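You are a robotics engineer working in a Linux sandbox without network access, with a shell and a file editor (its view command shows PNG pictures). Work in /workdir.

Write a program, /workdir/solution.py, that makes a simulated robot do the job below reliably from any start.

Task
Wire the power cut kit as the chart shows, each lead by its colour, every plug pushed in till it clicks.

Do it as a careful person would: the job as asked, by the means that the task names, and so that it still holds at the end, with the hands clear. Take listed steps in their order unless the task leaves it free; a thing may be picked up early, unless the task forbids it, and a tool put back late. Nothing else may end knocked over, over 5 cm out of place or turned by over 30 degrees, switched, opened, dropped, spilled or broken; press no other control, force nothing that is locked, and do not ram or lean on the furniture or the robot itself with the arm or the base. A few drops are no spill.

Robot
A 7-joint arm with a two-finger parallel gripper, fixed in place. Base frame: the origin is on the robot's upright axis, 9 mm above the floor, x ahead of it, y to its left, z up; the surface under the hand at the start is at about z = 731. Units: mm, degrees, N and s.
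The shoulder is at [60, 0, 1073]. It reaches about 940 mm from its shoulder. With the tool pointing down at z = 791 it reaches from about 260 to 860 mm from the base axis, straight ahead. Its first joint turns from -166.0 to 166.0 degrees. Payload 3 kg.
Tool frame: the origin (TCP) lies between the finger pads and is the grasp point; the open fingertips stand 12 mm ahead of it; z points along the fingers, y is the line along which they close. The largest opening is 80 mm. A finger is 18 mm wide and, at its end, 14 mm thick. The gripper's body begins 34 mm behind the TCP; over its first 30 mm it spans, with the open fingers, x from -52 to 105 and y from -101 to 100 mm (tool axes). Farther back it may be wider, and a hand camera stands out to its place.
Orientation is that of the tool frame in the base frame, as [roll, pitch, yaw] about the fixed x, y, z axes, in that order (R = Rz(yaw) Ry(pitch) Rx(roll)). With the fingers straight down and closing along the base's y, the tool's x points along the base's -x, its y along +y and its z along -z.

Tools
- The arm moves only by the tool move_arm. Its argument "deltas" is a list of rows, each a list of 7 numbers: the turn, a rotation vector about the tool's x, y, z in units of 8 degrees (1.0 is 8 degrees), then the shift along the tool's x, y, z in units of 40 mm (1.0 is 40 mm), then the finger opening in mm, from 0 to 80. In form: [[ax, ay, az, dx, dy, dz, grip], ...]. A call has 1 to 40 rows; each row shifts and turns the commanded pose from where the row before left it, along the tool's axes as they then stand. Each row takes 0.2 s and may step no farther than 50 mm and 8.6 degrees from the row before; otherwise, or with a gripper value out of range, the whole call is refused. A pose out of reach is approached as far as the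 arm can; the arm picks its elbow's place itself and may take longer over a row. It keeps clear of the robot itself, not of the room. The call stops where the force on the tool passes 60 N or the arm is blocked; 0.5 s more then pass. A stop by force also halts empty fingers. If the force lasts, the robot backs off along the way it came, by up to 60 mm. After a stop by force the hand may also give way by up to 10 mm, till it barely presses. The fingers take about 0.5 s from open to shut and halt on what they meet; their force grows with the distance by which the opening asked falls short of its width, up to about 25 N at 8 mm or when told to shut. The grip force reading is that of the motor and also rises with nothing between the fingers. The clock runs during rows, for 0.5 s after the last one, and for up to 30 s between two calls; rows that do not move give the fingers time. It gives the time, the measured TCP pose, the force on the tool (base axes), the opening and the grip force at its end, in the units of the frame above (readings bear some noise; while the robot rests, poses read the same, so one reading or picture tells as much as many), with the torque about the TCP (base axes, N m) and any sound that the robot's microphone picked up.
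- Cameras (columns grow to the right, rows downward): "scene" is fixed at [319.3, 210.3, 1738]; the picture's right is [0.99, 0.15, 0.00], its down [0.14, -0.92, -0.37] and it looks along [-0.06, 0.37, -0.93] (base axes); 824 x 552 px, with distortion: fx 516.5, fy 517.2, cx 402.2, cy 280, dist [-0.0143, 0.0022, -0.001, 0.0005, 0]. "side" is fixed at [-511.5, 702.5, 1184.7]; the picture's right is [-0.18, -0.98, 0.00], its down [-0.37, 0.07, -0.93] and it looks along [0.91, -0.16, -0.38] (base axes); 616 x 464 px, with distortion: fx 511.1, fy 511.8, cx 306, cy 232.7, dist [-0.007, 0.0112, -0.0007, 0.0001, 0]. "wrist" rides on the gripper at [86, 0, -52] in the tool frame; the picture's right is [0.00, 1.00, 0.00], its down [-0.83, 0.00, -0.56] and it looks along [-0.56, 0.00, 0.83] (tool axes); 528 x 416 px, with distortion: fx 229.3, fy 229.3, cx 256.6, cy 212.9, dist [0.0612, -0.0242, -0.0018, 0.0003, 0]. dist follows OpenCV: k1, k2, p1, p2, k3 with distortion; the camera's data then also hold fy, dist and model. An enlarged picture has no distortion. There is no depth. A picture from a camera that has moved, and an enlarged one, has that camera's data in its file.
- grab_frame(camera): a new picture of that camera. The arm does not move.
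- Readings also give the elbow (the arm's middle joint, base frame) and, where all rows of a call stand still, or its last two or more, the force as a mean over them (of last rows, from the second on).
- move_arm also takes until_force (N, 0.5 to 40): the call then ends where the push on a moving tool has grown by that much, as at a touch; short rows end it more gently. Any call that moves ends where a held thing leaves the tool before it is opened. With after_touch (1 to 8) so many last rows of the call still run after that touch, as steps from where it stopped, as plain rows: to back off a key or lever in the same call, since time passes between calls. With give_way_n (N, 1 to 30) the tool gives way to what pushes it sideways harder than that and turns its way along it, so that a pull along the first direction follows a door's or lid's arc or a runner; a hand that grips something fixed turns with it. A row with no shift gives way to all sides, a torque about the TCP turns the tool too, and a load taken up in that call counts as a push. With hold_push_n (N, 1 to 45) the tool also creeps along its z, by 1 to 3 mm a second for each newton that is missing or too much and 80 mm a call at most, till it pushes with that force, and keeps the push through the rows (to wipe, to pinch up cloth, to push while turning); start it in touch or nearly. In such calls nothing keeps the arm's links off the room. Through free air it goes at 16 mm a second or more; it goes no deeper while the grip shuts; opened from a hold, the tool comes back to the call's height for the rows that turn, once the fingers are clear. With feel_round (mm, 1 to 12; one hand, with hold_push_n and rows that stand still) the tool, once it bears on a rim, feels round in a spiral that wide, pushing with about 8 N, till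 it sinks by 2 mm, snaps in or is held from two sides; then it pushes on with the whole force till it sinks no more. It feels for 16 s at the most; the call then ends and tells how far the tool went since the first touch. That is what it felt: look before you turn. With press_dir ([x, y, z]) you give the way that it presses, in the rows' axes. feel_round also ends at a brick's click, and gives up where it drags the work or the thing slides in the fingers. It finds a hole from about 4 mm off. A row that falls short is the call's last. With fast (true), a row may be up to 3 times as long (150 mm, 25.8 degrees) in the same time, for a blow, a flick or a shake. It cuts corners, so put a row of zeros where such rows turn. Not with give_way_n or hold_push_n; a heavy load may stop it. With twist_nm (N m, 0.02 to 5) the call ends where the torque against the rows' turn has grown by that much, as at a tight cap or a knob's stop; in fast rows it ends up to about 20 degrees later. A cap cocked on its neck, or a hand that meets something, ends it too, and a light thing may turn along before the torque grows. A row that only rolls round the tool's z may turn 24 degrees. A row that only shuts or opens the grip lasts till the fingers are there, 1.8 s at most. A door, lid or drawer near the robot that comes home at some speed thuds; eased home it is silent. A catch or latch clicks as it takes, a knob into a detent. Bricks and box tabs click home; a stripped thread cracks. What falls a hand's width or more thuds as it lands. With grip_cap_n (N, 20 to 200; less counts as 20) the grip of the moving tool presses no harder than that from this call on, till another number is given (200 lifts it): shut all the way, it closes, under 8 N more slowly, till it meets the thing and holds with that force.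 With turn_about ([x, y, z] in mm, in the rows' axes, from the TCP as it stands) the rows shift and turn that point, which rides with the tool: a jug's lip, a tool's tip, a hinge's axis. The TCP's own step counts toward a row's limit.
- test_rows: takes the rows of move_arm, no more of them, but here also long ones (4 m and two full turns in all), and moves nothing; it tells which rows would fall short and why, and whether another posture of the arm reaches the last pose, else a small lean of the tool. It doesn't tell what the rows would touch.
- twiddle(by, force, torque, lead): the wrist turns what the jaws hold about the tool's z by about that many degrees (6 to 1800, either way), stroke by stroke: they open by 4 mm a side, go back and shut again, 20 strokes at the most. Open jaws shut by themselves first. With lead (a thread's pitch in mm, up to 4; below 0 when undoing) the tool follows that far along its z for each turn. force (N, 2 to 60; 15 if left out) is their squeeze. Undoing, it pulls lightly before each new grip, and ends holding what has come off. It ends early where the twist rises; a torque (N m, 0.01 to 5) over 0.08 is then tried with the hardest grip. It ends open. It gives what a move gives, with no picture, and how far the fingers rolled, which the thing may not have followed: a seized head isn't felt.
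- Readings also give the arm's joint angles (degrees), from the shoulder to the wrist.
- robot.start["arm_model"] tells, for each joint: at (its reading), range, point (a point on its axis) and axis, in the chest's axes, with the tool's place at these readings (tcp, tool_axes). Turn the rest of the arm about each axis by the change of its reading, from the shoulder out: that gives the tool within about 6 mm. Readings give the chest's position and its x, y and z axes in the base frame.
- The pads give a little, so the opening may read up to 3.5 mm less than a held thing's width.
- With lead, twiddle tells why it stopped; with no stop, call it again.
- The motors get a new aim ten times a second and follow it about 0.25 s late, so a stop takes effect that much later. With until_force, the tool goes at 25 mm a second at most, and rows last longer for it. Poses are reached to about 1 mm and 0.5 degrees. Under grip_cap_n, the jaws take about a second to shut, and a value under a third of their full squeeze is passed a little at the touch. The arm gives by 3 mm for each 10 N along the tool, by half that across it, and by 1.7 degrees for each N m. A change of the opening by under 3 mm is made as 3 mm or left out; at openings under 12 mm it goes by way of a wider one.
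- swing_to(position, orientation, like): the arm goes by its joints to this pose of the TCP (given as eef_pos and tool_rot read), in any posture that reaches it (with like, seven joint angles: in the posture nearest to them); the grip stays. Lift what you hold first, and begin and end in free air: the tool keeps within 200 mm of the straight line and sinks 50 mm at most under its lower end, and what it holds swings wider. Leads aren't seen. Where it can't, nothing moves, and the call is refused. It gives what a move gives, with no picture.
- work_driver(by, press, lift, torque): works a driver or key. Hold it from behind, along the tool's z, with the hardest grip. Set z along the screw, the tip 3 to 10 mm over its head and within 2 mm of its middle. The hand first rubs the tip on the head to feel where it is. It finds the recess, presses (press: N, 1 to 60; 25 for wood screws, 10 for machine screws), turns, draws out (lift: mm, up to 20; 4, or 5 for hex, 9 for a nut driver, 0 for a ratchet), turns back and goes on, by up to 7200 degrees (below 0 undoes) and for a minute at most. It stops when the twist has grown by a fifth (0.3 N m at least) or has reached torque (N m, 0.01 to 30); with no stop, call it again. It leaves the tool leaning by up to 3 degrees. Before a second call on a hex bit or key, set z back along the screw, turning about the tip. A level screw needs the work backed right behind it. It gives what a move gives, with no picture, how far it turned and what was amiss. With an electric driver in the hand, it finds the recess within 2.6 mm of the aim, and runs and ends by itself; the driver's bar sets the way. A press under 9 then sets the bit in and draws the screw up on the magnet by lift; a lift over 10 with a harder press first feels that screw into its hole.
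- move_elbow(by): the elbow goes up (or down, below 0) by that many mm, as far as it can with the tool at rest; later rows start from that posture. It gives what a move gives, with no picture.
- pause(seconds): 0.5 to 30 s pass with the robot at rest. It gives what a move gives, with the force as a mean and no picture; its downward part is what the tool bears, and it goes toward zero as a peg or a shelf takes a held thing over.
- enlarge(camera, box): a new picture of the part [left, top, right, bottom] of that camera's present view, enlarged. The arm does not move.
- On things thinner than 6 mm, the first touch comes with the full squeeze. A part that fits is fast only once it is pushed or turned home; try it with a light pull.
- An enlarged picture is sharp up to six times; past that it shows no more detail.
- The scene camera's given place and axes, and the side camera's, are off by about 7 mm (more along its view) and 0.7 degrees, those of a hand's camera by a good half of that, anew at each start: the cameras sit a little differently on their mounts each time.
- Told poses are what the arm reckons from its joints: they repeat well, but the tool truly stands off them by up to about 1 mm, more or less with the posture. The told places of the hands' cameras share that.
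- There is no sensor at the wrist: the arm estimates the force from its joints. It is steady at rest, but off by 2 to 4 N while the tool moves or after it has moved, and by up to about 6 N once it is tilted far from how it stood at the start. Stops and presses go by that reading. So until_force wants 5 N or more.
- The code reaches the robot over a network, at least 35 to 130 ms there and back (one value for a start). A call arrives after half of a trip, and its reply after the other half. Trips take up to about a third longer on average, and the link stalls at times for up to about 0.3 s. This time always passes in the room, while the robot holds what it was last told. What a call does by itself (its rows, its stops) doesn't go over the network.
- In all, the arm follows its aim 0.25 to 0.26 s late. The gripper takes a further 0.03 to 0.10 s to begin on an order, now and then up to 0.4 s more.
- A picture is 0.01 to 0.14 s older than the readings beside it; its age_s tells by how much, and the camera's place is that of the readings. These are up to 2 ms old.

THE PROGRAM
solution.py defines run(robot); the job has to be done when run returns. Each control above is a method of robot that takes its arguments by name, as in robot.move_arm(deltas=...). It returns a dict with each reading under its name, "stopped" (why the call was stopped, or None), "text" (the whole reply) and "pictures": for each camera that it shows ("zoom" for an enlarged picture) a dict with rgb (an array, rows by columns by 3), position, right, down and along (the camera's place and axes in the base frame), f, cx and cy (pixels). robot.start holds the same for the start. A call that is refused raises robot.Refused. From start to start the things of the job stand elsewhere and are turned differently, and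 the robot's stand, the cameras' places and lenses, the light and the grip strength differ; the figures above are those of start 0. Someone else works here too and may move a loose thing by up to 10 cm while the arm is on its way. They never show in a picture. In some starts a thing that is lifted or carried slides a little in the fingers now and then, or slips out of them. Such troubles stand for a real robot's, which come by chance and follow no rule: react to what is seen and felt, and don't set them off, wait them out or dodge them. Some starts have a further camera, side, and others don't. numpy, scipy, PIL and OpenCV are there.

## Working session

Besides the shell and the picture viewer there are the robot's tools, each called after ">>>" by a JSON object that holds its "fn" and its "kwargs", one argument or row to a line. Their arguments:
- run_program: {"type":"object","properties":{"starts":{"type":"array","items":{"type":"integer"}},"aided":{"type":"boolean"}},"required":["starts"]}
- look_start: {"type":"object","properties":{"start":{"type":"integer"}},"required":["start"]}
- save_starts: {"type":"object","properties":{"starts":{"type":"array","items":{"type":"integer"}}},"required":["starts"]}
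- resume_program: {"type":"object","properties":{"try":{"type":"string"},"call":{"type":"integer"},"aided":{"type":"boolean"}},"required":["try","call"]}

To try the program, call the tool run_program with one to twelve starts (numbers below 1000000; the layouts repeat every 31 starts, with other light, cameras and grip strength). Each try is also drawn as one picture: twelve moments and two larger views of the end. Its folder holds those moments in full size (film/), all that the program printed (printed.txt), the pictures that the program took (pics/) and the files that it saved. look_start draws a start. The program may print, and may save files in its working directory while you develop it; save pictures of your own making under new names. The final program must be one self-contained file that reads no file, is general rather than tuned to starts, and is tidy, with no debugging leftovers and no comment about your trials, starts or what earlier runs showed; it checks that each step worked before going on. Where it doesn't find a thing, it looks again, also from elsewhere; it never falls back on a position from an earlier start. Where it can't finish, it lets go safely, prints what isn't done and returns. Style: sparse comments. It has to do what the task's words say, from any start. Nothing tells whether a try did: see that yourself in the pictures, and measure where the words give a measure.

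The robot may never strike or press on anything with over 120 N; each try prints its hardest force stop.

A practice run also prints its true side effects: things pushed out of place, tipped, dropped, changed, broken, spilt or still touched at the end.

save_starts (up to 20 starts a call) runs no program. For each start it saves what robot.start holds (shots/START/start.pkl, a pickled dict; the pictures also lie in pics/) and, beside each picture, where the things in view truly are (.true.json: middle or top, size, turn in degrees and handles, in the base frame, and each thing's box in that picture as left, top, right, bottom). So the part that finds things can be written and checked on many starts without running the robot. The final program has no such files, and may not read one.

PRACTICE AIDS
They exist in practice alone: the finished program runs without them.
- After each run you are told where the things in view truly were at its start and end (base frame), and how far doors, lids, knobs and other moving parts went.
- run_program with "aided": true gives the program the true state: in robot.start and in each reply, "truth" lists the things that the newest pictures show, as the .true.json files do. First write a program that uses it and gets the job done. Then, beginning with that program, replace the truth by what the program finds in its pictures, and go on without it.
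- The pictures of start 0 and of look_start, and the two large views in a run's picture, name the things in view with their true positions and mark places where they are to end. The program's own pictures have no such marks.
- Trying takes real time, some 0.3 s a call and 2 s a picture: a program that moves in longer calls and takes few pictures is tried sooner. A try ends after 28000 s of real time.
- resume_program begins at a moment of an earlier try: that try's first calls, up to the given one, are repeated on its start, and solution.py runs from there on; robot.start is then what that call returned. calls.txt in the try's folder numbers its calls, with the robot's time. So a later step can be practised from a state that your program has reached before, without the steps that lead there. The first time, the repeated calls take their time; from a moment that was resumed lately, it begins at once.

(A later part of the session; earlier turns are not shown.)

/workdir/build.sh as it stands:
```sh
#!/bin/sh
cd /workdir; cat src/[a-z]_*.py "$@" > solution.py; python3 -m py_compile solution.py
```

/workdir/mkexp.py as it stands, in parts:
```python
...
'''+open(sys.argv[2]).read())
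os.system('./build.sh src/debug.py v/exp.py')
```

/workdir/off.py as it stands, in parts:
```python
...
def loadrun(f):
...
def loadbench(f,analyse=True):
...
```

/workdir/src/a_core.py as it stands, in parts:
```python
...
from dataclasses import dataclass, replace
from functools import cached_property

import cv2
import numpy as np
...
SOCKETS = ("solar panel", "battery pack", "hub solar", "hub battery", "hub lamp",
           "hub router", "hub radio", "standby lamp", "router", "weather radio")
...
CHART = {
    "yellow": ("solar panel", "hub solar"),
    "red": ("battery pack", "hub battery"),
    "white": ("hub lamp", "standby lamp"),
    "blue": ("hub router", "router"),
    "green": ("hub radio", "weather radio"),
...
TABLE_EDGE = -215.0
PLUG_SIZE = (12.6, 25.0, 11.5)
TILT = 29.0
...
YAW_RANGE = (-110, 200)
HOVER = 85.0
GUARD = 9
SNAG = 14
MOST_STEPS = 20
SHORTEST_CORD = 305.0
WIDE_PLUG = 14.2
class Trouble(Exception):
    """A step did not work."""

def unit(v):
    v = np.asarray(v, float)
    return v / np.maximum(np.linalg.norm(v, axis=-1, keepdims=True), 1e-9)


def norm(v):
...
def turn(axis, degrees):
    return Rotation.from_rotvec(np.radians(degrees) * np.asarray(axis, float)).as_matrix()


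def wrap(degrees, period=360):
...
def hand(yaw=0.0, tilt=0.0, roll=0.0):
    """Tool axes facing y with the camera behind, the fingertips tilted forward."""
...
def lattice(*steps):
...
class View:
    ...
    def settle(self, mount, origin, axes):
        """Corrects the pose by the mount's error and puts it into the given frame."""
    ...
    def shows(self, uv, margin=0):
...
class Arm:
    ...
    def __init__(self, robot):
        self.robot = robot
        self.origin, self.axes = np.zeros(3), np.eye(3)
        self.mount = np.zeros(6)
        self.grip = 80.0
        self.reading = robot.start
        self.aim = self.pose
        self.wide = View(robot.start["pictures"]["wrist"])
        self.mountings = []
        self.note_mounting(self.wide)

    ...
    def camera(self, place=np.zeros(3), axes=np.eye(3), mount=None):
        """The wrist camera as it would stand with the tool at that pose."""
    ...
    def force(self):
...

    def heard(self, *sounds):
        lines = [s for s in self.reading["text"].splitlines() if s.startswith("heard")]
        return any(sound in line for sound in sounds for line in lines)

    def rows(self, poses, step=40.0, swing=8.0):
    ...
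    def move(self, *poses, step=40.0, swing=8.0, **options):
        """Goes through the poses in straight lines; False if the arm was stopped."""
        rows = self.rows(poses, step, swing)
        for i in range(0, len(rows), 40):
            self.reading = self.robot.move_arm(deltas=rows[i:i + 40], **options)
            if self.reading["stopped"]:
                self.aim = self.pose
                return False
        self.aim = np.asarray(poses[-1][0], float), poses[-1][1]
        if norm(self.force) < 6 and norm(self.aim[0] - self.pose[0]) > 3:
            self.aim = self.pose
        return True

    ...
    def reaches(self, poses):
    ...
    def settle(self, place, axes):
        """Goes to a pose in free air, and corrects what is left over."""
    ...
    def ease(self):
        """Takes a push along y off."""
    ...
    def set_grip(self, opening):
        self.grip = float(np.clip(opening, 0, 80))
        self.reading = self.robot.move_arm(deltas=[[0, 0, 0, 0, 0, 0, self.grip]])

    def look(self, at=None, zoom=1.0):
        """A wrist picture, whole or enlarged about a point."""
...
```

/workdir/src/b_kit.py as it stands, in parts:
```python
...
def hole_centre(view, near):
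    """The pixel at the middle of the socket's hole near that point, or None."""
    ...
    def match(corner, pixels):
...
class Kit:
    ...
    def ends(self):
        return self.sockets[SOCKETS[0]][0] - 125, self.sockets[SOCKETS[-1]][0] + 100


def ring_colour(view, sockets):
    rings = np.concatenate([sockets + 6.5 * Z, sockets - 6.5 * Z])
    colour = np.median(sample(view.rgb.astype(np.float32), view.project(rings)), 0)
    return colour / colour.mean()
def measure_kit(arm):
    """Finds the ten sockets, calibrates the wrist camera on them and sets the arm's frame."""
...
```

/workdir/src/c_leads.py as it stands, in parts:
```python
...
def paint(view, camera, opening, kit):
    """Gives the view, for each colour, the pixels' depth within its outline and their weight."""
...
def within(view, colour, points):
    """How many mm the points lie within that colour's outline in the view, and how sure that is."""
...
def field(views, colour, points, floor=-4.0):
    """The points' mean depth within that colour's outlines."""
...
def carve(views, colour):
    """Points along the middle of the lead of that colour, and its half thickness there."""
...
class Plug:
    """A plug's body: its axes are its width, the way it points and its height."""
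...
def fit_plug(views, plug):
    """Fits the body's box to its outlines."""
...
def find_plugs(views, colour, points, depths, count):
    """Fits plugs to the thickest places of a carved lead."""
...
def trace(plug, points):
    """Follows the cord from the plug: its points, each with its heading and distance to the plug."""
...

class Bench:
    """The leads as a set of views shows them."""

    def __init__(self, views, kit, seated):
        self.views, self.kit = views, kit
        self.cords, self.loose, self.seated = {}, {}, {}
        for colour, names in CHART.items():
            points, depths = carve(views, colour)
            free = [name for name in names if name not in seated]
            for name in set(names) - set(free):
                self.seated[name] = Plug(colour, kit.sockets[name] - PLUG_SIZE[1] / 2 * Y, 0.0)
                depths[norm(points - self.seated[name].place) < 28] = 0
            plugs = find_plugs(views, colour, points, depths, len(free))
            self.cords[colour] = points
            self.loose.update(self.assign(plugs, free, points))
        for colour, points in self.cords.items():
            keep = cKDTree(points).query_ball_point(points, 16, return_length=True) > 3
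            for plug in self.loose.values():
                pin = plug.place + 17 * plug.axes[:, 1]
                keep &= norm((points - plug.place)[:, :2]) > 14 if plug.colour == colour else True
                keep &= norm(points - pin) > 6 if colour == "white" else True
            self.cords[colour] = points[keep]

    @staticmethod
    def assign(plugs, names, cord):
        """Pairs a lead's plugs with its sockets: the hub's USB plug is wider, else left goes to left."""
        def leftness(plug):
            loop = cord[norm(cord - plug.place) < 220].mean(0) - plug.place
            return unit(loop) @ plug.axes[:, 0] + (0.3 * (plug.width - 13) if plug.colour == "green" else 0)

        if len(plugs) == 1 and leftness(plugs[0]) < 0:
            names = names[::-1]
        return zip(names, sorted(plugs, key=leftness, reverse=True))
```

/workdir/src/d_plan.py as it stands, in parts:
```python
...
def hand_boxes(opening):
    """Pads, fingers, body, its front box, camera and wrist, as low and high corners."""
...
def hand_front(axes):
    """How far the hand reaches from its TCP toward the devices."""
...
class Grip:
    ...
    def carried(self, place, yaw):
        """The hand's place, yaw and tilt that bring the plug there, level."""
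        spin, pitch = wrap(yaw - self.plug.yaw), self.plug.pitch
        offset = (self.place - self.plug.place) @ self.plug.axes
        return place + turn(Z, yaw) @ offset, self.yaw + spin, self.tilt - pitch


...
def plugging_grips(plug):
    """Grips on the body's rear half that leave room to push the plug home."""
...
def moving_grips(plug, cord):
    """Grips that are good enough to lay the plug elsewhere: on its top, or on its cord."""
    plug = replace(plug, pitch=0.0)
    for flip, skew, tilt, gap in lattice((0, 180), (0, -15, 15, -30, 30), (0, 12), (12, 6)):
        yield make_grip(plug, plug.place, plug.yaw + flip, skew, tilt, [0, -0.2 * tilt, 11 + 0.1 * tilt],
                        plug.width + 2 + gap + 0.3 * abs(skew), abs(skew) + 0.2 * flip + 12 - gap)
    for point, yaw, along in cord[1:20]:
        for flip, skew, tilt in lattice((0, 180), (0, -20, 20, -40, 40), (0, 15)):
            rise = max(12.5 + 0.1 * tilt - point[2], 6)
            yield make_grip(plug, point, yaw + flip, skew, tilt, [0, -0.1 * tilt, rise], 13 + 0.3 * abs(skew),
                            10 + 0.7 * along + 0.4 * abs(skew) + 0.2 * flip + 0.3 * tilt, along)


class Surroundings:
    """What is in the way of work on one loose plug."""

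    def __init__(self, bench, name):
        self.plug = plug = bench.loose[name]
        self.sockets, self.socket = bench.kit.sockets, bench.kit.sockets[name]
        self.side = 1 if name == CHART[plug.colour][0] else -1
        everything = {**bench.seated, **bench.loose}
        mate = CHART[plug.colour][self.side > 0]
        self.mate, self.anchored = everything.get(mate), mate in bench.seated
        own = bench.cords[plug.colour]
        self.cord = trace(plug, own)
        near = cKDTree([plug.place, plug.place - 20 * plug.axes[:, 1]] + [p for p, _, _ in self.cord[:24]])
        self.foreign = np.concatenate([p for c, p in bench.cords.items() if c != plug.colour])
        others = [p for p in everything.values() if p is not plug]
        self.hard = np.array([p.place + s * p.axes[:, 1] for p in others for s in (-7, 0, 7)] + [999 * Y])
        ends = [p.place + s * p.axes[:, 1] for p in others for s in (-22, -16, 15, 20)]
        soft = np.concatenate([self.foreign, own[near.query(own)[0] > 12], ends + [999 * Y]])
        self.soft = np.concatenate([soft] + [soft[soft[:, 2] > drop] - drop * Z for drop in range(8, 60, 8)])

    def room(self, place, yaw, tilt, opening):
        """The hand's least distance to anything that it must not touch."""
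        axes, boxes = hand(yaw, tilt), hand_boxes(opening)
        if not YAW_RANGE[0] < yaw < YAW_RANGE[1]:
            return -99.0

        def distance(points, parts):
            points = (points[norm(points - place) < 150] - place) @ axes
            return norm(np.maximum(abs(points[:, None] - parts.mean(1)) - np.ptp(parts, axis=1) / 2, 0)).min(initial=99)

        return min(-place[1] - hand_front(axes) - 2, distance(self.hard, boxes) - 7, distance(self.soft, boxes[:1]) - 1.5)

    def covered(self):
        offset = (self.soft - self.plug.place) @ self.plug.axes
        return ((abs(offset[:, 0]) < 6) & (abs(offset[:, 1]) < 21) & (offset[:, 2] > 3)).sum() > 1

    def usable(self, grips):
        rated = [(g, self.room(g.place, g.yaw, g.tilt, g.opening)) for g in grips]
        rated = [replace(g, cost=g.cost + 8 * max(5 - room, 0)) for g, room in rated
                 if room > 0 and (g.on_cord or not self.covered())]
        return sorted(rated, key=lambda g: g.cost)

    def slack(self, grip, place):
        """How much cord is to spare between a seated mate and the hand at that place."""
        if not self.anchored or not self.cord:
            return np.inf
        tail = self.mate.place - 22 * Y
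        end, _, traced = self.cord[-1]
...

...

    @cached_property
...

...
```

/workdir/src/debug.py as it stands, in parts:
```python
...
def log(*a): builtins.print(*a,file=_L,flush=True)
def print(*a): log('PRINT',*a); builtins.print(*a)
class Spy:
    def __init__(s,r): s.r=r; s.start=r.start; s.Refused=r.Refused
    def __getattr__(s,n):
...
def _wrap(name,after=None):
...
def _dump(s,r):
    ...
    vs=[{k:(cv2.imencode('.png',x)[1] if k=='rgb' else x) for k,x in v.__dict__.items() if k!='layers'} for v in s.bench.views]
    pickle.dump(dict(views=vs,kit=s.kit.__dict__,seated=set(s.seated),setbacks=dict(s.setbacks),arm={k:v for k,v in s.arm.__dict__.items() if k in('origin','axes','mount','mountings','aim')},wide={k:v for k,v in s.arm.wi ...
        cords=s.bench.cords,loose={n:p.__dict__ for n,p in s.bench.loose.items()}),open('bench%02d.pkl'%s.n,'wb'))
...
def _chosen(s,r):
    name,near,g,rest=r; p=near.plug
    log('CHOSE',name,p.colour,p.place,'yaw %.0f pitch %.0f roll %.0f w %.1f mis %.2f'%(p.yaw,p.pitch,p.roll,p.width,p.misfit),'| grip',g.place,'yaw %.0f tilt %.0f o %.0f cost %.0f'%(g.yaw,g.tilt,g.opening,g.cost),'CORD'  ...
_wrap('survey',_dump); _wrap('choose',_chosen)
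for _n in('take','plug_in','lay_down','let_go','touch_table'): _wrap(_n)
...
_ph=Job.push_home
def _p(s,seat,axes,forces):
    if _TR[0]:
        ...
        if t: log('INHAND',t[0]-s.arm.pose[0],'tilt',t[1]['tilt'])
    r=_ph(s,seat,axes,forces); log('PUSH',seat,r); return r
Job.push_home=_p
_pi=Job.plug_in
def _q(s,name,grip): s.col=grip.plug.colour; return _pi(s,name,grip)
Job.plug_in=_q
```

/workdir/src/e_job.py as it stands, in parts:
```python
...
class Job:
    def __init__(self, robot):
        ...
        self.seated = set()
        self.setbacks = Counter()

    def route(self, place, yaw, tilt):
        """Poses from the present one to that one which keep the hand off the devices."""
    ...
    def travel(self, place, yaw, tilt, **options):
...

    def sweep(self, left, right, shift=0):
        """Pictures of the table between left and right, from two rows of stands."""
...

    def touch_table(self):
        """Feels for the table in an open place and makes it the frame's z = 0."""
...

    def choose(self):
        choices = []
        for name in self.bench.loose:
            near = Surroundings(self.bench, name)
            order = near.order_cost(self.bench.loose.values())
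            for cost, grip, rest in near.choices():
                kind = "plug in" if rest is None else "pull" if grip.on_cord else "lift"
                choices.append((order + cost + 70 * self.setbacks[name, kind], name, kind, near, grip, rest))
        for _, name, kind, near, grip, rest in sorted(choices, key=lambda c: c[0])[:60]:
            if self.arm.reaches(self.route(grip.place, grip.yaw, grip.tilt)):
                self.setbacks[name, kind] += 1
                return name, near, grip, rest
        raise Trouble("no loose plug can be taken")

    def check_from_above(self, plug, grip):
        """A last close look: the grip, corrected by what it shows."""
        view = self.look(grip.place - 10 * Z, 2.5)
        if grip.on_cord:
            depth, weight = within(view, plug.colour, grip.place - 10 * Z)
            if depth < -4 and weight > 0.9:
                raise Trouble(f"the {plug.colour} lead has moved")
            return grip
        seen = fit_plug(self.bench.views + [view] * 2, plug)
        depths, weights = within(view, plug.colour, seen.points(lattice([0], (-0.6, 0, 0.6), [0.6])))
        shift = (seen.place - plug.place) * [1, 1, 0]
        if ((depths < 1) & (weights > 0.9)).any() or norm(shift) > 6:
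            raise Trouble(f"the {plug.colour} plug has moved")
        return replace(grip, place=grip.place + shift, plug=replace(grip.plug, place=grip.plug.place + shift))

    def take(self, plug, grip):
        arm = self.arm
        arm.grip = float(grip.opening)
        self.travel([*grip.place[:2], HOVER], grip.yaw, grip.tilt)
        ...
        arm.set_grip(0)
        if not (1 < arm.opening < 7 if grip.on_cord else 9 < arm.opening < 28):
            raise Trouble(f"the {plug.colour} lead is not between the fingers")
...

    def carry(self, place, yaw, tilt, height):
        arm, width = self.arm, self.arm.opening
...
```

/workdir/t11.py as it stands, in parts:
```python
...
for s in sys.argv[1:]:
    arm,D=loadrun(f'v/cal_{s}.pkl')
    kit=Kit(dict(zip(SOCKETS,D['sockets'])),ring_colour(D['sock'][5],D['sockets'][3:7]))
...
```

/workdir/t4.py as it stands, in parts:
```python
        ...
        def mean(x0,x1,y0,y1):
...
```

```bash
cd /workdir && cp -r src v/src_old && python3 - <<'E'
import re
def sub(f,a,b,n=1):
    s=open(f).read(); assert a in s,(f,a); open(f,'w').write(s.replace(a,b) if n==0 else s.replace(a,b,n))
f='src/a_core.py'
sub(f,"from functools import cached_property\n","from functools import cached_property\nfrom itertools import combinations, permutations\n")
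sub(f,"MOST_STEPS = 20","PUSH = 34\nHARDEST_PUSH = 44\nMOST_STEPS = 40")
sub(f,'''        self.reading = robot.start
''','''        self.reading = robot.start
        self.clicks = self.pops = 0
''')
sub(f,'''    def heard(self, *sounds):
        lines = [s for s in self.reading["text"].splitlines() if s.startswith("heard")]
        return any(sound in line for sound in sounds for line in lines)
''','''    def send(self, rows, **options):
        self.reading = self.robot.move_arm(deltas=rows, **options)
        sounds = " ".join(line for line in self.reading["text"].splitlines() if line.startswith("heard"))
        self.clicks += "snap" in sounds or "click" in sounds
        self.pops += sounds.count("pop")
''')
sub(f,"self.reading = self.robot.move_arm(deltas=rows[i:i + 40], **options)","self.send(rows[i:i + 40], **options)")
sub(f,"self.reading = self.robot.move_arm(deltas=[[0, 0, 0, 0, 0, 0, self.grip]])","self.send([[0, 0, 0, 0, 0, 0, self.grip]])")
sub(f,'''    return Rotation.from_rotvec(np.radians(degrees) * np.asarray(axis, float)).as_matrix()''',
'''    return Rotation.from_rotvec(np.multiply.outer(np.radians(degrees), axis)).as_matrix()''')

f='src/c_leads.py'
s=open(f).read()
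s=s[:s.index('class Bench:')]+'''class Bench:
    """The leads as a set of views shows them."""

    def __init__(self, views, kit, seated):
        self.views, self.kit = views, kit
        self.cords, self.loose, self.seated = {}, {}, {}
        for colour, names in CHART.items():
            points, depths = carve(views, colour)
            depths[points[:, 1] < TABLE_EDGE - 12 + 0.3 * points[:, 2]] = 0
            free = [name for name in names if name not in seated]
            for name in set(names) - set(free):
                self.seated[name] = Plug(colour, kit.seat(name), 0.0)
                depths[norm(points - kit.seat(name)) < 28] = 0
            plugs = find_plugs(views, colour, points, depths, len(free))
            self.cords[colour] = points
            self.loose.update(self.assign(plugs, free, points))
        for colour, points in self.cords.items():
            keep = cKDTree(points).query_ball_point(points, 16, return_length=True) > 3
            for plug in self.loose.values():
                pin = plug.place + 17 * plug.axes[:, 1]
                keep &= norm((points - plug.place)[:, :2]) > 14 if plug.colour == colour else True
                keep &= norm(points - pin) > 6 if colour == "white" else True
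            self.cords[colour] = points[keep]
        self.complete = len(self.plugs) == len(SOCKETS)
        self.infer_hidden_plugs()

    @property
    def plugs(self):
        return {**self.seated, **self.loose}

'''+s[s.index('    @staticmethod\n    def assign'):]+'''
    def infer_hidden_plugs(self):
        """A plug that is not seen is taken to lie where its cord goes out of sight."""
        for colour, names in CHART.items():
            for name, mate in permutations(names):
                if name not in self.plugs and mate in self.plugs:
                    for place, yaw, _ in trace(self.plugs[mate], self.cords[colour])[-1:]:
                        self.loose[name] = Plug(colour, place - turn(Z, yaw) @ Y * 20, wrap(yaw + 180), misfit=np.inf)

    def line(self, colour):
        runs = [np.array([p.place + 20 * p.axes[:, 1], p.place] + [q for q, _, _ in trace(p, self.cords[colour])])
                for p in self.plugs.values() if p.colour == colour]
        return np.concatenate([np.linspace(r[:-1], r[1:], 12).reshape(-1, 3) for r in runs] + [np.zeros((0, 3))])

    @cached_property
    def crossings(self):
        """For each upper and lower colour, the places where the one lies over the other."""
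        lines, found = {colour: self.line(colour) for colour in COLOURS}, {}
        for a, b in combinations(COLOURS, 2):
            gaps, nearest = cKDTree(lines[b][:, :2]).query(lines[a][:, :2])
            on_a, on_b = lines[a][gaps < 2], lines[b][nearest[gaps < 2]]
            tops = np.maximum(on_a, on_b)
            votes = field(self.views, a, tops) - field(self.views, b, tops) + (on_a - on_b)[:, 2]
            close = norm(tops[:, None] - tops) < 15
            votes = close @ votes / close.sum(1)
            found[a, b], found[b, a] = tops[votes > 1], tops[votes < -1]
        return found
'''
open(f,'w').write(s)
sub('src/b_kit.py','''        return self.sockets[SOCKETS[0]][0] - 125, self.sockets[SOCKETS[-1]][0] + 100
''','''        return self.sockets[SOCKETS[0]][0] - 125, self.sockets[SOCKETS[-1]][0] + 100

    def seat(self, name):
        """The middle of a plug that is home in that socket."""
        return self.sockets[name] - PLUG_SIZE[1] / 2 * Y
''')

f='src/d_plan.py'
s=open(f).read()
s=s.replace('''        spin, pitch = wrap(yaw - self.plug.yaw), self.plug.pitch
        offset = (self.place - self.plug.place) @ self.plug.axes
        return place + turn(Z, yaw) @ offset, self.yaw + spin, self.tilt - pitch
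''','''        offset = (self.place - self.plug.place) @ self.plug.axes
        return place + turn(Z, yaw) @ offset, self.yaw + wrap(yaw - self.plug.yaw), self.tilt - self.plug.pitch
''').replace('''    for point, yaw, along in cord[1:20]:''','''    for point, yaw, along in cord[1:16] + cord[16:32:2]:''')
s=s[:s.index('class Surroundings:')]+'''class Surroundings:
    """What is in the way of work on one loose plug."""

    def __init__(self, bench, name):
        self.plug = plug = bench.loose[name]
        self.socket = bench.kit.sockets[name]
        self.side = 1 if name == CHART[plug.colour][0] else -1
        mate = CHART[plug.colour][self.side > 0]
        self.mate, self.anchored = bench.plugs.get(mate), mate in bench.seated
        own = bench.cords[plug.colour]
        self.cord = trace(plug, own)
        near = cKDTree([plug.place, plug.place - 20 * plug.axes[:, 1]] + [p for p, _, _ in self.cord])
        others = [p for p in bench.plugs.values() if p is not plug]
        self.hard = np.array([p.place + s * p.axes[:, 1] for p in others for s in (-7, 0, 7)] + [999 * Y])
        ends = [p.place + s * p.axes[:, 1] for p in others for s in (-22, -16, 15, 20)]
        gaps, index = near.query(own)
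        returning = (gaps > 12) | ((index > 14) & (norm(own - plug.place) < 60))
        soft = np.concatenate([p for c, p in bench.cords.items() if c != plug.colour] + [own[returning], ends + [999 * Y]])
        self.soft = np.concatenate([soft] + [soft[soft[:, 2] > drop] - drop * Z for drop in range(8, 60, 8)])
        self.hitch, self.hitch_along, self.hitch_cost = self.find_hitch(bench, bench.kit.sockets[mate])

    def find_hitch(self, bench, other_socket):
        """Where the cord last passes under a finished lead, how far along, and how much that hinders."""
        busy = {plug.colour for plug in bench.loose.values()}
        hitches = [(min(self.cord, key=lambda c: norm((c[0] - place)[:2]))[2], place)
                   for colour in COLOURS if colour not in busy and self.cord
                   for place in bench.crossings[colour, self.plug.colour]]
        hitches = [(along, place) for along, place in hitches if along < (240 if self.anchored else 150)]
        if not hitches:
            return None, 0.0, 0.0
        along, place = max(hitches, key=lambda h: h[0])
        way = sum(norm((place + 35 * Y - socket)[:2]) for socket in (self.socket, other_socket))
        return place, along, np.clip(2 * (way - SHORTEST_CORD), 0, 300)

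    def room(self, place, yaw, tilt, opening):
        """The hand's least distance to hard things, and its pads' to other cords."""
        axes, boxes = hand(yaw, tilt), hand_boxes(opening)

        def distance(points, parts):
            points = (points[norm(points - place) < 150] - place) @ axes
            beyond = abs(points[:, None] - parts.mean(1)) - np.ptp(parts, axis=1) / 2
            return (norm(np.maximum(beyond, 0)) + np.minimum(beyond.max(2), 0)).min(initial=99)

        return min(-place[1] - hand_front(axes) - 2, distance(self.hard, boxes) - 7), distance(self.soft, boxes[:1]) - 1.5

    def crowding(self, place, yaw, tilt, opening):
        """The cost of standing there: cords may be brushed aside at need, hard things may not be touched."""
        if not YAW_RANGE[0] < yaw < YAW_RANGE[1]:
            return np.inf
        hard, soft = self.room(place, yaw, tilt, opening)
        return 8 * max(5 - min(hard, soft), 0) + (120 - 15 * soft) * (soft < 0) if hard > 0 else np.inf

    @cached_property
    def covered(self):
        offset = (self.soft - self.plug.place) @ self.plug.axes
        return ((abs(offset[:, 0]) < 6) & (abs(offset[:, 1]) < 21) & (offset[:, 2] > 3)).sum() > 1

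    def usable(self, grips):
        rated = [replace(g, cost=g.cost + self.crowding(g.place, g.yaw, g.tilt, g.opening)
                         + self.hitch_cost * (g.along <= self.hitch_along) + 200 * (self.covered and not g.on_cord))
                 for g in grips if g.place[1] > TABLE_EDGE - 40 and (g.on_cord or self.plug.misfit < np.inf)]
        return sorted((g for g in rated if g.cost < np.inf), key=lambda g: g.cost)

    def slack(self, grip, places):
        """How much cord is to spare between a seated mate and the hand at these places."""
        if not self.anchored or not self.cord:
            return np.inf
        tail = self.mate.place - 22 * Y
        end, _, traced = self.cord[-1]
        left = np.clip(traced + norm(end - tail), SHORTEST_CORD, 1.1 * SHORTEST_CORD) - grip.along
        return max(0.9 * left - 10, norm(grip.place - tail)) - norm(places - tail)

    @cached_property
    def spots(self):
        """Costs, places and yaws for laying the plug down: best in the open and facing the devices."""
        xs = self.plug.place[0] + np.arange(-216, 217, 12)
        spots = lattice(xs, np.arange(-186, -53, 12), [6.0], (0, -30, 30, -60, 60, wrap(self.plug.yaw)))
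        places, yaws = spots[:, :3], spots[:, 3]
        free = cKDTree(np.r_[self.soft, self.hard][:, :2]).query(places[:, :2] - [0, 4])[0]
        costs = (0.15 * norm(places - self.plug.place) + 0.1 * norm(places - self.socket + 85 * Y) + 0.5 * abs(yaws)
                 + 0.3 * abs(places[:, 1] + 95) + 0.35 * np.clip(46 - free, 0, 30) ** 2
                 + np.maximum(abs(places[:, 0]) - 380, 0)
                 + 5 * np.maximum(30 + 1.4 * np.minimum(abs(yaws), 65) + places[:, 1], 0))
        if self.mate is not None:
            apart = self.side * (self.mate.place[0] - places[:, 0])
            costs += 0.6 * np.maximum(50 - apart, 0) + np.maximum(norm(places - self.mate.place) - 240, 0)
        return costs, places, yaws

    def resting_place(self, grip):
        """The cost and the hand's pose of the best new place for the plug."""
        costs, places, yaws = self.spots
        hands, hand_yaws, tilt = grip.carried(places, yaws)
        spins = abs(hand_yaws - grip.yaw)
        fit = ((hands[:, 1] > TABLE_EDGE - 10) & (hands[:, 1] < -50) & (self.slack(grip, hands) > 0)
               & (norm(places - self.plug.place) + abs(wrap(yaws - self.plug.yaw)) > 35)
               & (hand_yaws > YAW_RANGE[0]) & (hand_yaws < YAW_RANGE[1]))
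        if grip.on_cord:
            costs = costs + 4 * np.maximum(spins - max(90 - 0.5 * grip.along, 30), 0)
        if self.hitch is not None and grip.along > self.hitch_along:
            costs = costs + 3 * np.maximum(grip.along + 40 - norm(hands - self.hitch), 0)
        for i in np.flatnonzero(fit)[costs[fit].argsort()][:120]:
            if self.crowding(hands[i], hand_yaws[i], tilt, grip.opening) < 32:
                return costs[i], (hands[i], hand_yaws[i], tilt)
        return np.inf, None

    def detour(self):
        """A way round by the table's edge, so that a mate that is dragged along stays off the finished leads."""
        if self.anchored or self.mate is None or norm(self.mate.place - self.socket) < 320:
            return []
        y = np.clip(-330 - 1.8 * self.mate.place[1], -185, -90)
        return [(x, y) for x in np.linspace(self.plug.place[0], self.socket[0], 5)[1::3]]

    def choices(self):
        """(cost, kind, grip, where to lay the plug down or None to plug it in) for the best few grips."""
        found = [(g.cost, "plug in", g, None) for g in self.usable(plugging_grips(self.plug))[:5]]
        counts = Counter()
        for grip in self.usable(moving_grips(self.plug, self.cord)):
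            kind = f"pull {grip.along // 60}" if grip.on_cord else "lift"
            counts[kind] += 1
            cost, pose = self.resting_place(grip) if counts[kind] < 9 else (np.inf, None)
            if pose:
                found.append((100 + grip.cost + 0.5 * cost, kind, grip, pose))
        return found


def finished_arc(kit, colour):
    """About where that lead will lie once it is plugged in."""
    left, right = (kit.sockets[name][0] for name in CHART[colour])
    angles = np.linspace(0, np.pi, 60)
    depth = 35 + 0.37 * np.sqrt(max((SHORTEST_CORD + 25) ** 2 - (right - left) ** 2, 0))
    across = np.sign(np.cos(angles)) * abs(np.cos(angles)) ** 0.75
    return np.c_[(left + right + (right - left) * across) / 2, -depth * np.sin(angles) ** 0.75].astype(np.float32)


def hindrance(bench, first, later):
    """How much it hinders the later lead if the first one is plugged in before it."""
    under, over = len(bench.crossings[later, first]), len(bench.crossings[first, later])
    arc = finished_arc(bench.kit, first)

    def depth(place):
        return cv2.pointPolygonTest(arc, (float(place[0]), min(float(place[1]), -40.0)), True)

    names = [name for name in CHART[later] if name in bench.loose]
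    depths = np.array([depth(bench.loose[name].place) for name in names])
    homes = {name: depth(bench.kit.sockets[name]) > 0 for name in CHART[later]}
    fenced = sum(d > 0 and not homes[name] for d, name in zip(depths, names))
    return (220 * under / max(under + over, 1) + 90 * np.clip((38 - abs(depths)) / 20, 0, 1).sum()
            + fenced * (40 if any(homes.values()) else 200))


def lead_costs(bench):
    """For each unfinished lead, the least hindrance of any order that begins with it."""
    colours = [c for c in COLOURS if any(name in bench.loose for name in CHART[c])]
    pairs = {pair: hindrance(bench, *pair) for pair in permutations(colours, 2)}
    totals = [(sum(pairs[pair] for pair in combinations(order, 2)), order) for order in permutations(colours)]
    return {c: min(total for total, order in totals if order[0] == c) for c in colours}


def end_cost(near):
    """Less for a lead's second plug, and for a first one that will not cross its own cord."""
    if near.anchored:
        return -120
    if near.mate is None:
        return 150
    apart = near.side * (near.mate.place[0] - near.socket[0])
    return 0.15 * abs(apart - 150) + np.clip(4 * (50 - apart), 0, 250)
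'''
open(f,'w').write(s)
E
cat > t10.py <<'E'
from off import *
def report(tag,b):
    t=time.time(); out=[]; LC=lead_costs(b); m=min(LC.values(),default=0)
    for n in b.loose:
        S=Surroundings(b,n); ch=sorted(S.choices(),key=lambda c:c[0])
        out.append('%s%s:%.0f%+.0f+%s%s'%(S.plug.colour[0],'RL'[S.side>0],LC[S.plug.colour]-m,end_cost(S),'%.0f%s'%(ch[0][0],'' if ch[0][3] is None else 'C%d'%ch[0][2].along if ch[0][2].on_cord else 'T') if ch else 'none',' h%d/%d'%(S.hitch_along,S.hitch_cost) if S.hitch is not None else ''))
    print(tag,'%.1fs'%(time.time()-t),'base%.0f'%m,' '.join(f'{a[0]}>{c[0]}{len(v)}' for (a,c),v in b.crossings.items() if len(v)),'|',*out)
for s in sys.argv[1:]:
    if s.isdigit():
        arm,D=loadrun(f'v/cal_{s}.pkl')
        kit=Kit(dict(zip(SOCKETS,D['sockets'])),ring_colour(D['sock'][5],D['sockets'][3:7]))
        report(s,Bench([paint(v,arm.camera(),80,kit) for v in D['survey']],kit,set()))
    else:
        d,n=s.split(':'); arm,kit,vs,D=loadbench(f'runs/{d}/bench{int(n):02d}.pkl'); report(s,Bench(vs,kit,D['seated']))
E
python3 t10.py 0 1 3 4 6 9 13 14 17 19 22 29 013_start3:11 013_start22:16 013_start3:9
```

```text
0 1.4s base180 b>w5 | yL:33+5+0 yR:33+9+0 rL:90+292+0 rR:90+31+0 wL:206+5+0 wR:206+2+240 bL:0+32+23 bR:0+18+370C263 gL:55+14+0 gR:55+2+0
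1 1.1s base40 w>b17 | yL:0+8+0 yR:0+5+0 rL:232+294+0 rR:232+32+0 wL:0+2+0 wR:0+8+0 bL:400+74+0 bR:400+17+0 gL:180+36+0 gR:180+277+none
3 1.4s base222 b>y8 g>w7 | yL:184+20+0 yR:184+72+0 rL:330+292+0 rR:330+33+0 wL:102+8+0 wR:102+29+0 bL:84+205+0 bR:84+24+0 gL:0+9+157C33 gR:0+5+0
4 1.2s base157 y>r12 b>w8 | yL:276+7+44 yR:276+10+49 rL:522+289+0 rR:522+32+129T wL:170+9+0 wR:170+5+0 bL:0+42+0 bR:0+27+0 gL:90+24+0 gR:90+207+0
6 1.1s base22 b>y8 | yL:510+22+0 yR:510+98+0 rL:200+292+0 rR:200+24+35 wL:308+12+0 wR:308+15+0 bL:0+13+6 bR:0+26+0 gL:168+26+0 gR:168+209+0
9 1.2s base99 w>b12 | yL:0+4+6 yR:0+7+0 rL:31+293+0 rR:31+32+0 wL:0+7+20 wR:0+0+12 bL:180+22+0 bR:180+15+0 gL:119+18+3 gR:119+12+0
13 1.0s base104 w>b5 | yL:0+2+0 yR:0+0+0 rL:83+304+55 rR:83+29+0 wL:49+12+0 wR:49+3+0 bL:116+191+6 bR:116+15+0 gL:0+11+0 gR:0+2+0
14 1.3s base375 y>b16 g>w11 | yL:0+26+0 yR:0+169+207C119 rL:119+270+0 rR:119+11+0 wL:393+8+0 wR:393+15+0 bL:130+176+0 bR:130+22+0 gL:0+11+8 gR:0+2+0
17 1.0s base411 y>b2 w>g13 | yL:0+3+0 yR:0+5+0 rL:270+281+0 rR:270+35+152T wL:0+17+0 wR:0+40+188C34 bL:128+168+0 bR:128+33+0 gL:160+8+0 gR:160+1+27
19 1.2s base166 y>b17 b>y11 | yL:0+29+148T yR:0+277+26 rL:140+279+0 rR:140+35+0 wL:290+4+41 wR:290+197+145C17 bL:337+97+0 bR:337+18+204 gL:99+20+0 gR:99+125+169C54
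22 1.3s base161 y>b13 w>b14 | yL:0+14+0 yR:0+4+8 rR:59+39+0 wL:0+0+194C50 wR:0+6+0 bL:589+102+44 bR:589+17+217C134 gL:180+8+0 gR:180+4+0 rL:59+286+152C26
29 1.3s base270 y>b11 w>g17 | yL:0+20+0 yR:0+132+40 rL:35+280+0 rR:35+28+0 wL:71+13+159C33 wR:71+159+0 bL:380+135+137C25 bR:380+15+0 gL:140+9+122T gR:140+3+0
013_start3:11 0.3s base0 r>y6 b>y3 r>b13 w>b12 b>w8 g>w15 g>b11 | bL:0-120+302C66 h188/0
013_start22:16 0.2s base0  | rL:0-120+458C144
013_start3:9 0.5s base0 r>y14 b>y2 r>b13 w>b14 b>w7 w>g5 g>w16 b>g11 | bL:0-120+281C134 h91/0 gL:220-120+224C113 h15/0
```

```bash
cd /workdir && python3 - <<'E'
f='src/e_job.py'
s=open(f).read()
def between(a,b): return s[s.index(a):s.index(b)]
s=s.replace(between('    def sweep(','    def touch_table('),'''    def sweep(self, reach, shift):
        """Pictures of the table along the devices, from two rows of stands."""
        stands = [(x, -115, 170, -10) if (i + shift) % 2 else (x, -215, 165, 8)
                  for i, x in enumerate(np.linspace(-reach, reach, round(reach / 53) + 1))]
        self.arm.grip = 80.0
        views = []
        for x, y, z, tilt in stands[::1 if self.arm.aim[0][0] < 0 else -1]:
            self.travel((x, y, z), 0, tilt)
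            views.append(self.look())
        return views

    def survey(self):
        """Looks at the leads, and from further stands if a plug is missing."""
        views = []
        for reach, shift in ((430, 0), (500, 1)):
            views += self.sweep(reach, shift)
            self.bench = Bench(views, self.kit, self.seated)
            if self.bench.complete:
                break

''')
s=s.replace(between('    def choose(','    def take('),'''    def choose(self):
        """The best next action that the arm can reach."""
        orders, choices = lead_costs(self.bench), []
        for name, plug in self.bench.loose.items():
            near = Surroundings(self.bench, name)
            for cost, kind, grip, rest in near.choices():
                cost += orders[plug.colour] + end_cost(near) + 70 * self.attempts[name, kind]
                choices.append((cost, name, kind, near, grip, rest))
        for _, name, kind, near, grip, rest in sorted(choices, key=lambda c: c[0])[:80]:
            if self.arm.reaches(self.route(grip.place, grip.yaw, grip.tilt)):
                self.attempts[name, kind] += 1
                return name, near, grip, rest
        raise Trouble("no loose plug can be taken")

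    def check_from_above(self, plug, grip):
        """A last close look: the grip, corrected by what it shows."""
        view = self.look(grip.place - 10 * Z, 2.5)
        if grip.on_cord:
            shifts = np.arange(-8, 8.1, 0.5)[:, None] * turn(Z, grip.yaw)[:, 0]
            depths, weights = within(view, plug.colour, grip.place - 9 * Z + shifts)
            if depths.max() < 0 and weights.min() > 0.9:
                raise Trouble(f"the {plug.colour} lead has moved")
            shift = shifts[depths.argmax()] * (depths.max() > 1)
        else:
            seen = fit_plug(self.bench.views + [view] * 2, plug)
            depths, weights = within(view, plug.colour, seen.points(lattice([0], (-0.6, 0, 0.6), [0.6])))
            shift = (seen.place - plug.place) * [1, 1, 0]
            if ((depths < 1) & (weights > 0.9)).any() or norm(shift) > 6:
                raise Trouble(f"the {plug.colour} plug has moved")
        return replace(grip, place=grip.place + shift, plug=replace(grip.plug, place=grip.plug.place + shift))

''')
s=s.replace('''if not (1 < arm.opening < 7 if''','''if not (0.8 < arm.opening < 9 if''')
s=s[:s.index('    def carry(')]+'''    def carry(self, height, *stops):
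        """Takes what is held, at that height, through the (place, yaw, tilt) stops."""
        arm, width = self.arm, self.arm.opening
        free = arm.shift((height - arm.aim[0][2]) * Z, until_force=SNAG)
        for place, yaw, tilt in stops:
            free = free and self.travel([*place[:2], height], yaw, tilt, until_force=SNAG)
        if arm.opening < max(0.4 * width, 0.5):
            raise Slip("the lead slipped out of the fingers")
        if not free:
            raise Trouble("the lead caught on something")

    def lay_down(self, grip, rest):
        """Lays the lead down there, or else back where it was taken."""
        try:
            if rest is None:
                raise Trouble("there is no other place for the lead")
            self.carry(min(60 + 0.15 * grip.along, 75), rest)
        except Trouble as trouble:
            print(trouble)
            rest = grip.place, grip.yaw, grip.tilt
            self.carry(self.arm.aim[0][2], rest)
        self.arm.shift((rest[0][2] + 1 - self.arm.aim[0][2]) * Z, until_force=GUARD)

    def let_go(self):
        """Opens and draws back, giving way to any cord that holds on to the fingers."""
        arm = self.arm
        if arm.grip == 0:
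            arm.set_grip(max(arm.opening + 8, 14))
        for _ in range(4):
            place, axes = arm.aim
            back = place - 22 * axes[:, 2]
            back[1] = min(back[1], place[1])
            if arm.move((back, axes), ([back[0], back[1] - 8, HOVER + 15], axes), until_force=GUARD):
                return
            arm.set_grip(arm.grip + 14)
            arm.shift(12 * unit(arm.force), until_force=GUARD)

    def push_home(self, socket, seat, axes):
        """Feels for the socket and pushes, rocking a plug that sticks halfway; True once it clicks."""
        arm, clicks = self.arm, self.arm.clicks
        arm.settle(seat - 14 * Y, axes)
        arm.shift(13 * Y, step=1.0, until_force=6)
        touched = arm.aim[0][1]
        if arm.clicks == clicks:
            arm.shift((seat[1] + 15 - touched) * Y, step=1.0, until_force=PUSH)
        place, lean = arm.pose[0], PUSH / STIFFNESS
        entered = place[1] > min(touched + 2, seat[1] - 4)
        for pitch, yaw in ROCKING if entered else ():
            spin = turn(X, pitch) @ turn(Z, yaw)
            if arm.clicks > clicks or not arm.move((socket + spin @ (place - socket) + lean * Y, spin @ axes),
                                                   step=2, swing=2):
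                break
            lean = min(lean + (HARDEST_PUSH + arm.force[1]) / STIFFNESS / 2, seat[1] + 19 - place[1])
        arm.ease()
        if arm.clicks == clicks:
            arm.move((place * [1, 0, 1] + (seat[1] - 15) * Y, axes), step=5)
        return arm.clicks > clicks

    def socket_for(self, name, colour):
        """The socket that takes the held plug, going by its width."""
        wide = self.arm.opening > WIDE_PLUG
        if colour == "green":
            name = CHART[colour][not wide]
        if name in self.seated or self.arm.opening > (18 if colour == "green" else WIDE_PLUG):
            raise Trouble(f"the {colour} plug sits badly in the fingers")
        return name

    def plug_in(self, name, near, grip):
        arm = self.arm
        name = self.socket_for(name, grip.plug.colour)
        seat, yaw, tilt = grip.carried(self.kit.seat(name) + SAG * Z, 0)
        self.carry(68, *[(place, yaw, tilt) for place in near.detour() + [seat - 24 * Y]])
        if not arm.shift(seat - 18 * Y - arm.aim[0], until_force=SNAG):
            raise Trouble(f"the way to the {name} socket is blocked")
        for rise in (0, 2.6, -2.6, -5.2, 5.2):
            if arm.opening > 8 and self.push_home(self.kit.sockets[name], seat + rise * Z, hand(yaw, tilt)):
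                self.seated.add(name)
                return
        raise Trouble(f"the plug did not go into the {name} socket")

    def deliver(self, name, near, grip, rest):
        if rest is None:
            try:
                return self.plug_in(name, near, grip)
            except Trouble as trouble:
                print(trouble)
                rest = near.resting_place(grip)[1]
        self.lay_down(grip, rest)

    def step(self):
        name, near, grip, rest = self.choose()
        try:
            self.deliver(name, near, self.take(near.plug, grip), rest)
        except (Trouble, Slip) as trouble:
            print(trouble)
        self.let_go()

    def press_again(self, name):
        """Takes a plug that is in its socket and pushes it; True if it clicks, having been loose."""
        arm, clicks = self.arm, self.arm.clicks
        seat = self.kit.seat(name) + [0, -13, 10]
        arm.grip = 25.0
        self.travel(seat + [0, -15, 45], 0, TILT)
        if arm.move((seat, arm.aim[1]), until_force=GUARD):
            arm.set_grip(0)
            arm.shift(22 * Y, step=1.0, until_force=40)
            arm.ease()
        self.let_go()
        return arm.clicks > clicks

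    def check_sockets(self):
        """Makes sure that no plug has come out again: by sight, and by hand if a pop is left unexplained."""
        arm, empty = self.arm, set()
        arm.grip = 80.0
        for name in sorted(self.seated, key=SOCKETS.index):
            socket = self.kit.sockets[name]
            self.travel((socket[0], -95, 105), 0, 20)
            if hole_centre(arm.look(socket, 2), socket) is not None:
                empty.add(name)
        self.seated -= empty
        unexplained = arm.pops - len(empty)
        for name in sorted(self.seated, key=SOCKETS.index):
            if unexplained > 0:
                unexplained -= self.press_again(name)
        arm.pops = 0

    def run(self):
        self.kit = measure_kit(self.arm)
        self.survey()
        self.touch_table()
        for _ in range(MOST_STEPS):
            self.step()
            if self.arm.pops or len(self.seated) == len(SOCKETS):
                self.check_sockets()
            if len(self.seated) == len(SOCKETS):
                break
            self.survey()
        self.travel((0, -190, 220), 0, 0)


def run(robot):
    job = Job(robot)
    try:
        job.run()
    except Trouble as trouble:
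        print(trouble)
    left = [name for name in SOCKETS if name not in job.seated]
    print("Not plugged in: " + ", ".join(left) if left else "All ten plugs have clicked home.")
'''
s=s.replace('self.setbacks','self.attempts')
open(f,'w').write(s)
def sub(f,a,b):
    s=open(f).read(); assert a in s,(f,a); open(f,'w').write(s.replace(a,b))
sub('src/a_core.py','''MOST_STEPS = 40''','''STIFFNESS = 3.0
SAG = 1.3
# Pitch and yaw by which a plug that sticks halfway is rocked.
ROCKING = ((0, 0), (4, 0), (8, 0), (0, 0), (-4, 0), (-8, 0), (0, 3), (0, -3), (11, 0), (0, 0))
MOST_STEPS = 40''')
sub('src/a_core.py','''def unit(v):''','''class Slip(Exception):
    """What was held has left the fingers."""


def unit(v):''')
f='src/debug.py'
sub(f,'setbacks=dict(s.setbacks)','setbacks=dict(s.attempts)')
sub(f,'def _p(s,seat,axes,forces):','def _p(s,sock,seat,axes):')
sub(f,'_ph(s,seat,axes,forces)','_ph(s,sock,seat,axes)')
sub(f,'def _q(s,name,grip): s.col=grip.plug.colour; return _pi(s,name,grip)','def _q(s,name,near,grip): s.col=grip.plug.colour; return _pi(s,name,near,grip)')
sub(f,"'CORD' if g.on_cord else ''","'CORD%d'%g.along if g.on_cord else '','h%d/%d'%(near.hitch_along,near.hitch_cost) if near.hitch is not None else ''")
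sub(f,"_wrap('survey',_dump);","_wrap('check_sockets',lambda s,r:log('CHECKED',len(s.seated))); _wrap('press_again'); _wrap('survey',_dump);")
sub(f,"def print(*a): log('PRINT',*a); builtins.print(*a)","def print(*a):\n    log('PRINT',*a)\n    if str(a[0])[0].isupper(): builtins.print(*a)")
E
cat > summ.py <<'E'
# summ.py 016 ... : one line per try
import sys,glob,re
AB={'solar panel':'yL','hub solar':'yR','battery pack':'rL','hub battery':'rR','hub lamp':'wL','standby lamp':'wR','hub router':'bL','router':'bR','hub radio':'gL','weather radio':'gR'}
for r in sys.argv[1:]:
  for d in sorted(glob.glob(f'runs/{r}*' if '_' not in r else f'runs/{r}'),key=lambda d:int(d.split('start')[1])):
    out=[]; n=0; t=''
    for l in open(d+'/log.txt'):
        if l.startswith('BENCH'):
            n=l.split()[1]
            if l.split()[2]!='9': out.append('(v%s,%s)'%(l.split()[2],int(l.split()[4])+int(l.split()[6])))
        if l.startswith('CHOSE'):
            nm=re.match(r'CHOSE (.*?) (yellow|red|white|blue|green) ',l).group(1); c=re.search(r'CORD(\d+)',l)
            out.append(' %s:%s%s'%(n,AB[nm],'C'+c.group(1) if c else 'T' if 'REST' in l else ''))
        if l.startswith('PUSH'): out.append('+' if 'True' in l else '-')
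        if 'pop' in l: out.append('!POP')
        if 'thud' in l: out.append('!thud')
        if 'passed its limit' in l: out.append('!FORCE')
        if l.startswith('CHECKED'): out.append(' chk'+l.split()[1])
        if l.startswith('   #'): t=l.split()[1]
        if l.startswith('PRINT'):
            m=l[6:].strip()
            for k,v in {'did not go':'!nogo','caught':'!snag','slipped':'!slip','has moved':'!moved','not between':'!empty','met something':'!met','sits badly':'!bad','no other place':'!noplace','blocked':'!blocked','All ten':' OK'}.items():
                if k in m: m=v
            out.append(m if m[0] in '! ' else ' <'+m+'>')
    print(d.split('start')[1]+'>',''.join(out),t)
E
./build.sh src/debug.py; python3 - <<'E'
import os; os.chdir('/workdir')
exec(open('off.py').read())
print(turn(np.array([1.,2,3]),0.5).shape, turn(Z,np.array([1,2.])).shape)
E
```

```text
(3, 3) (2, 3, 3)
```

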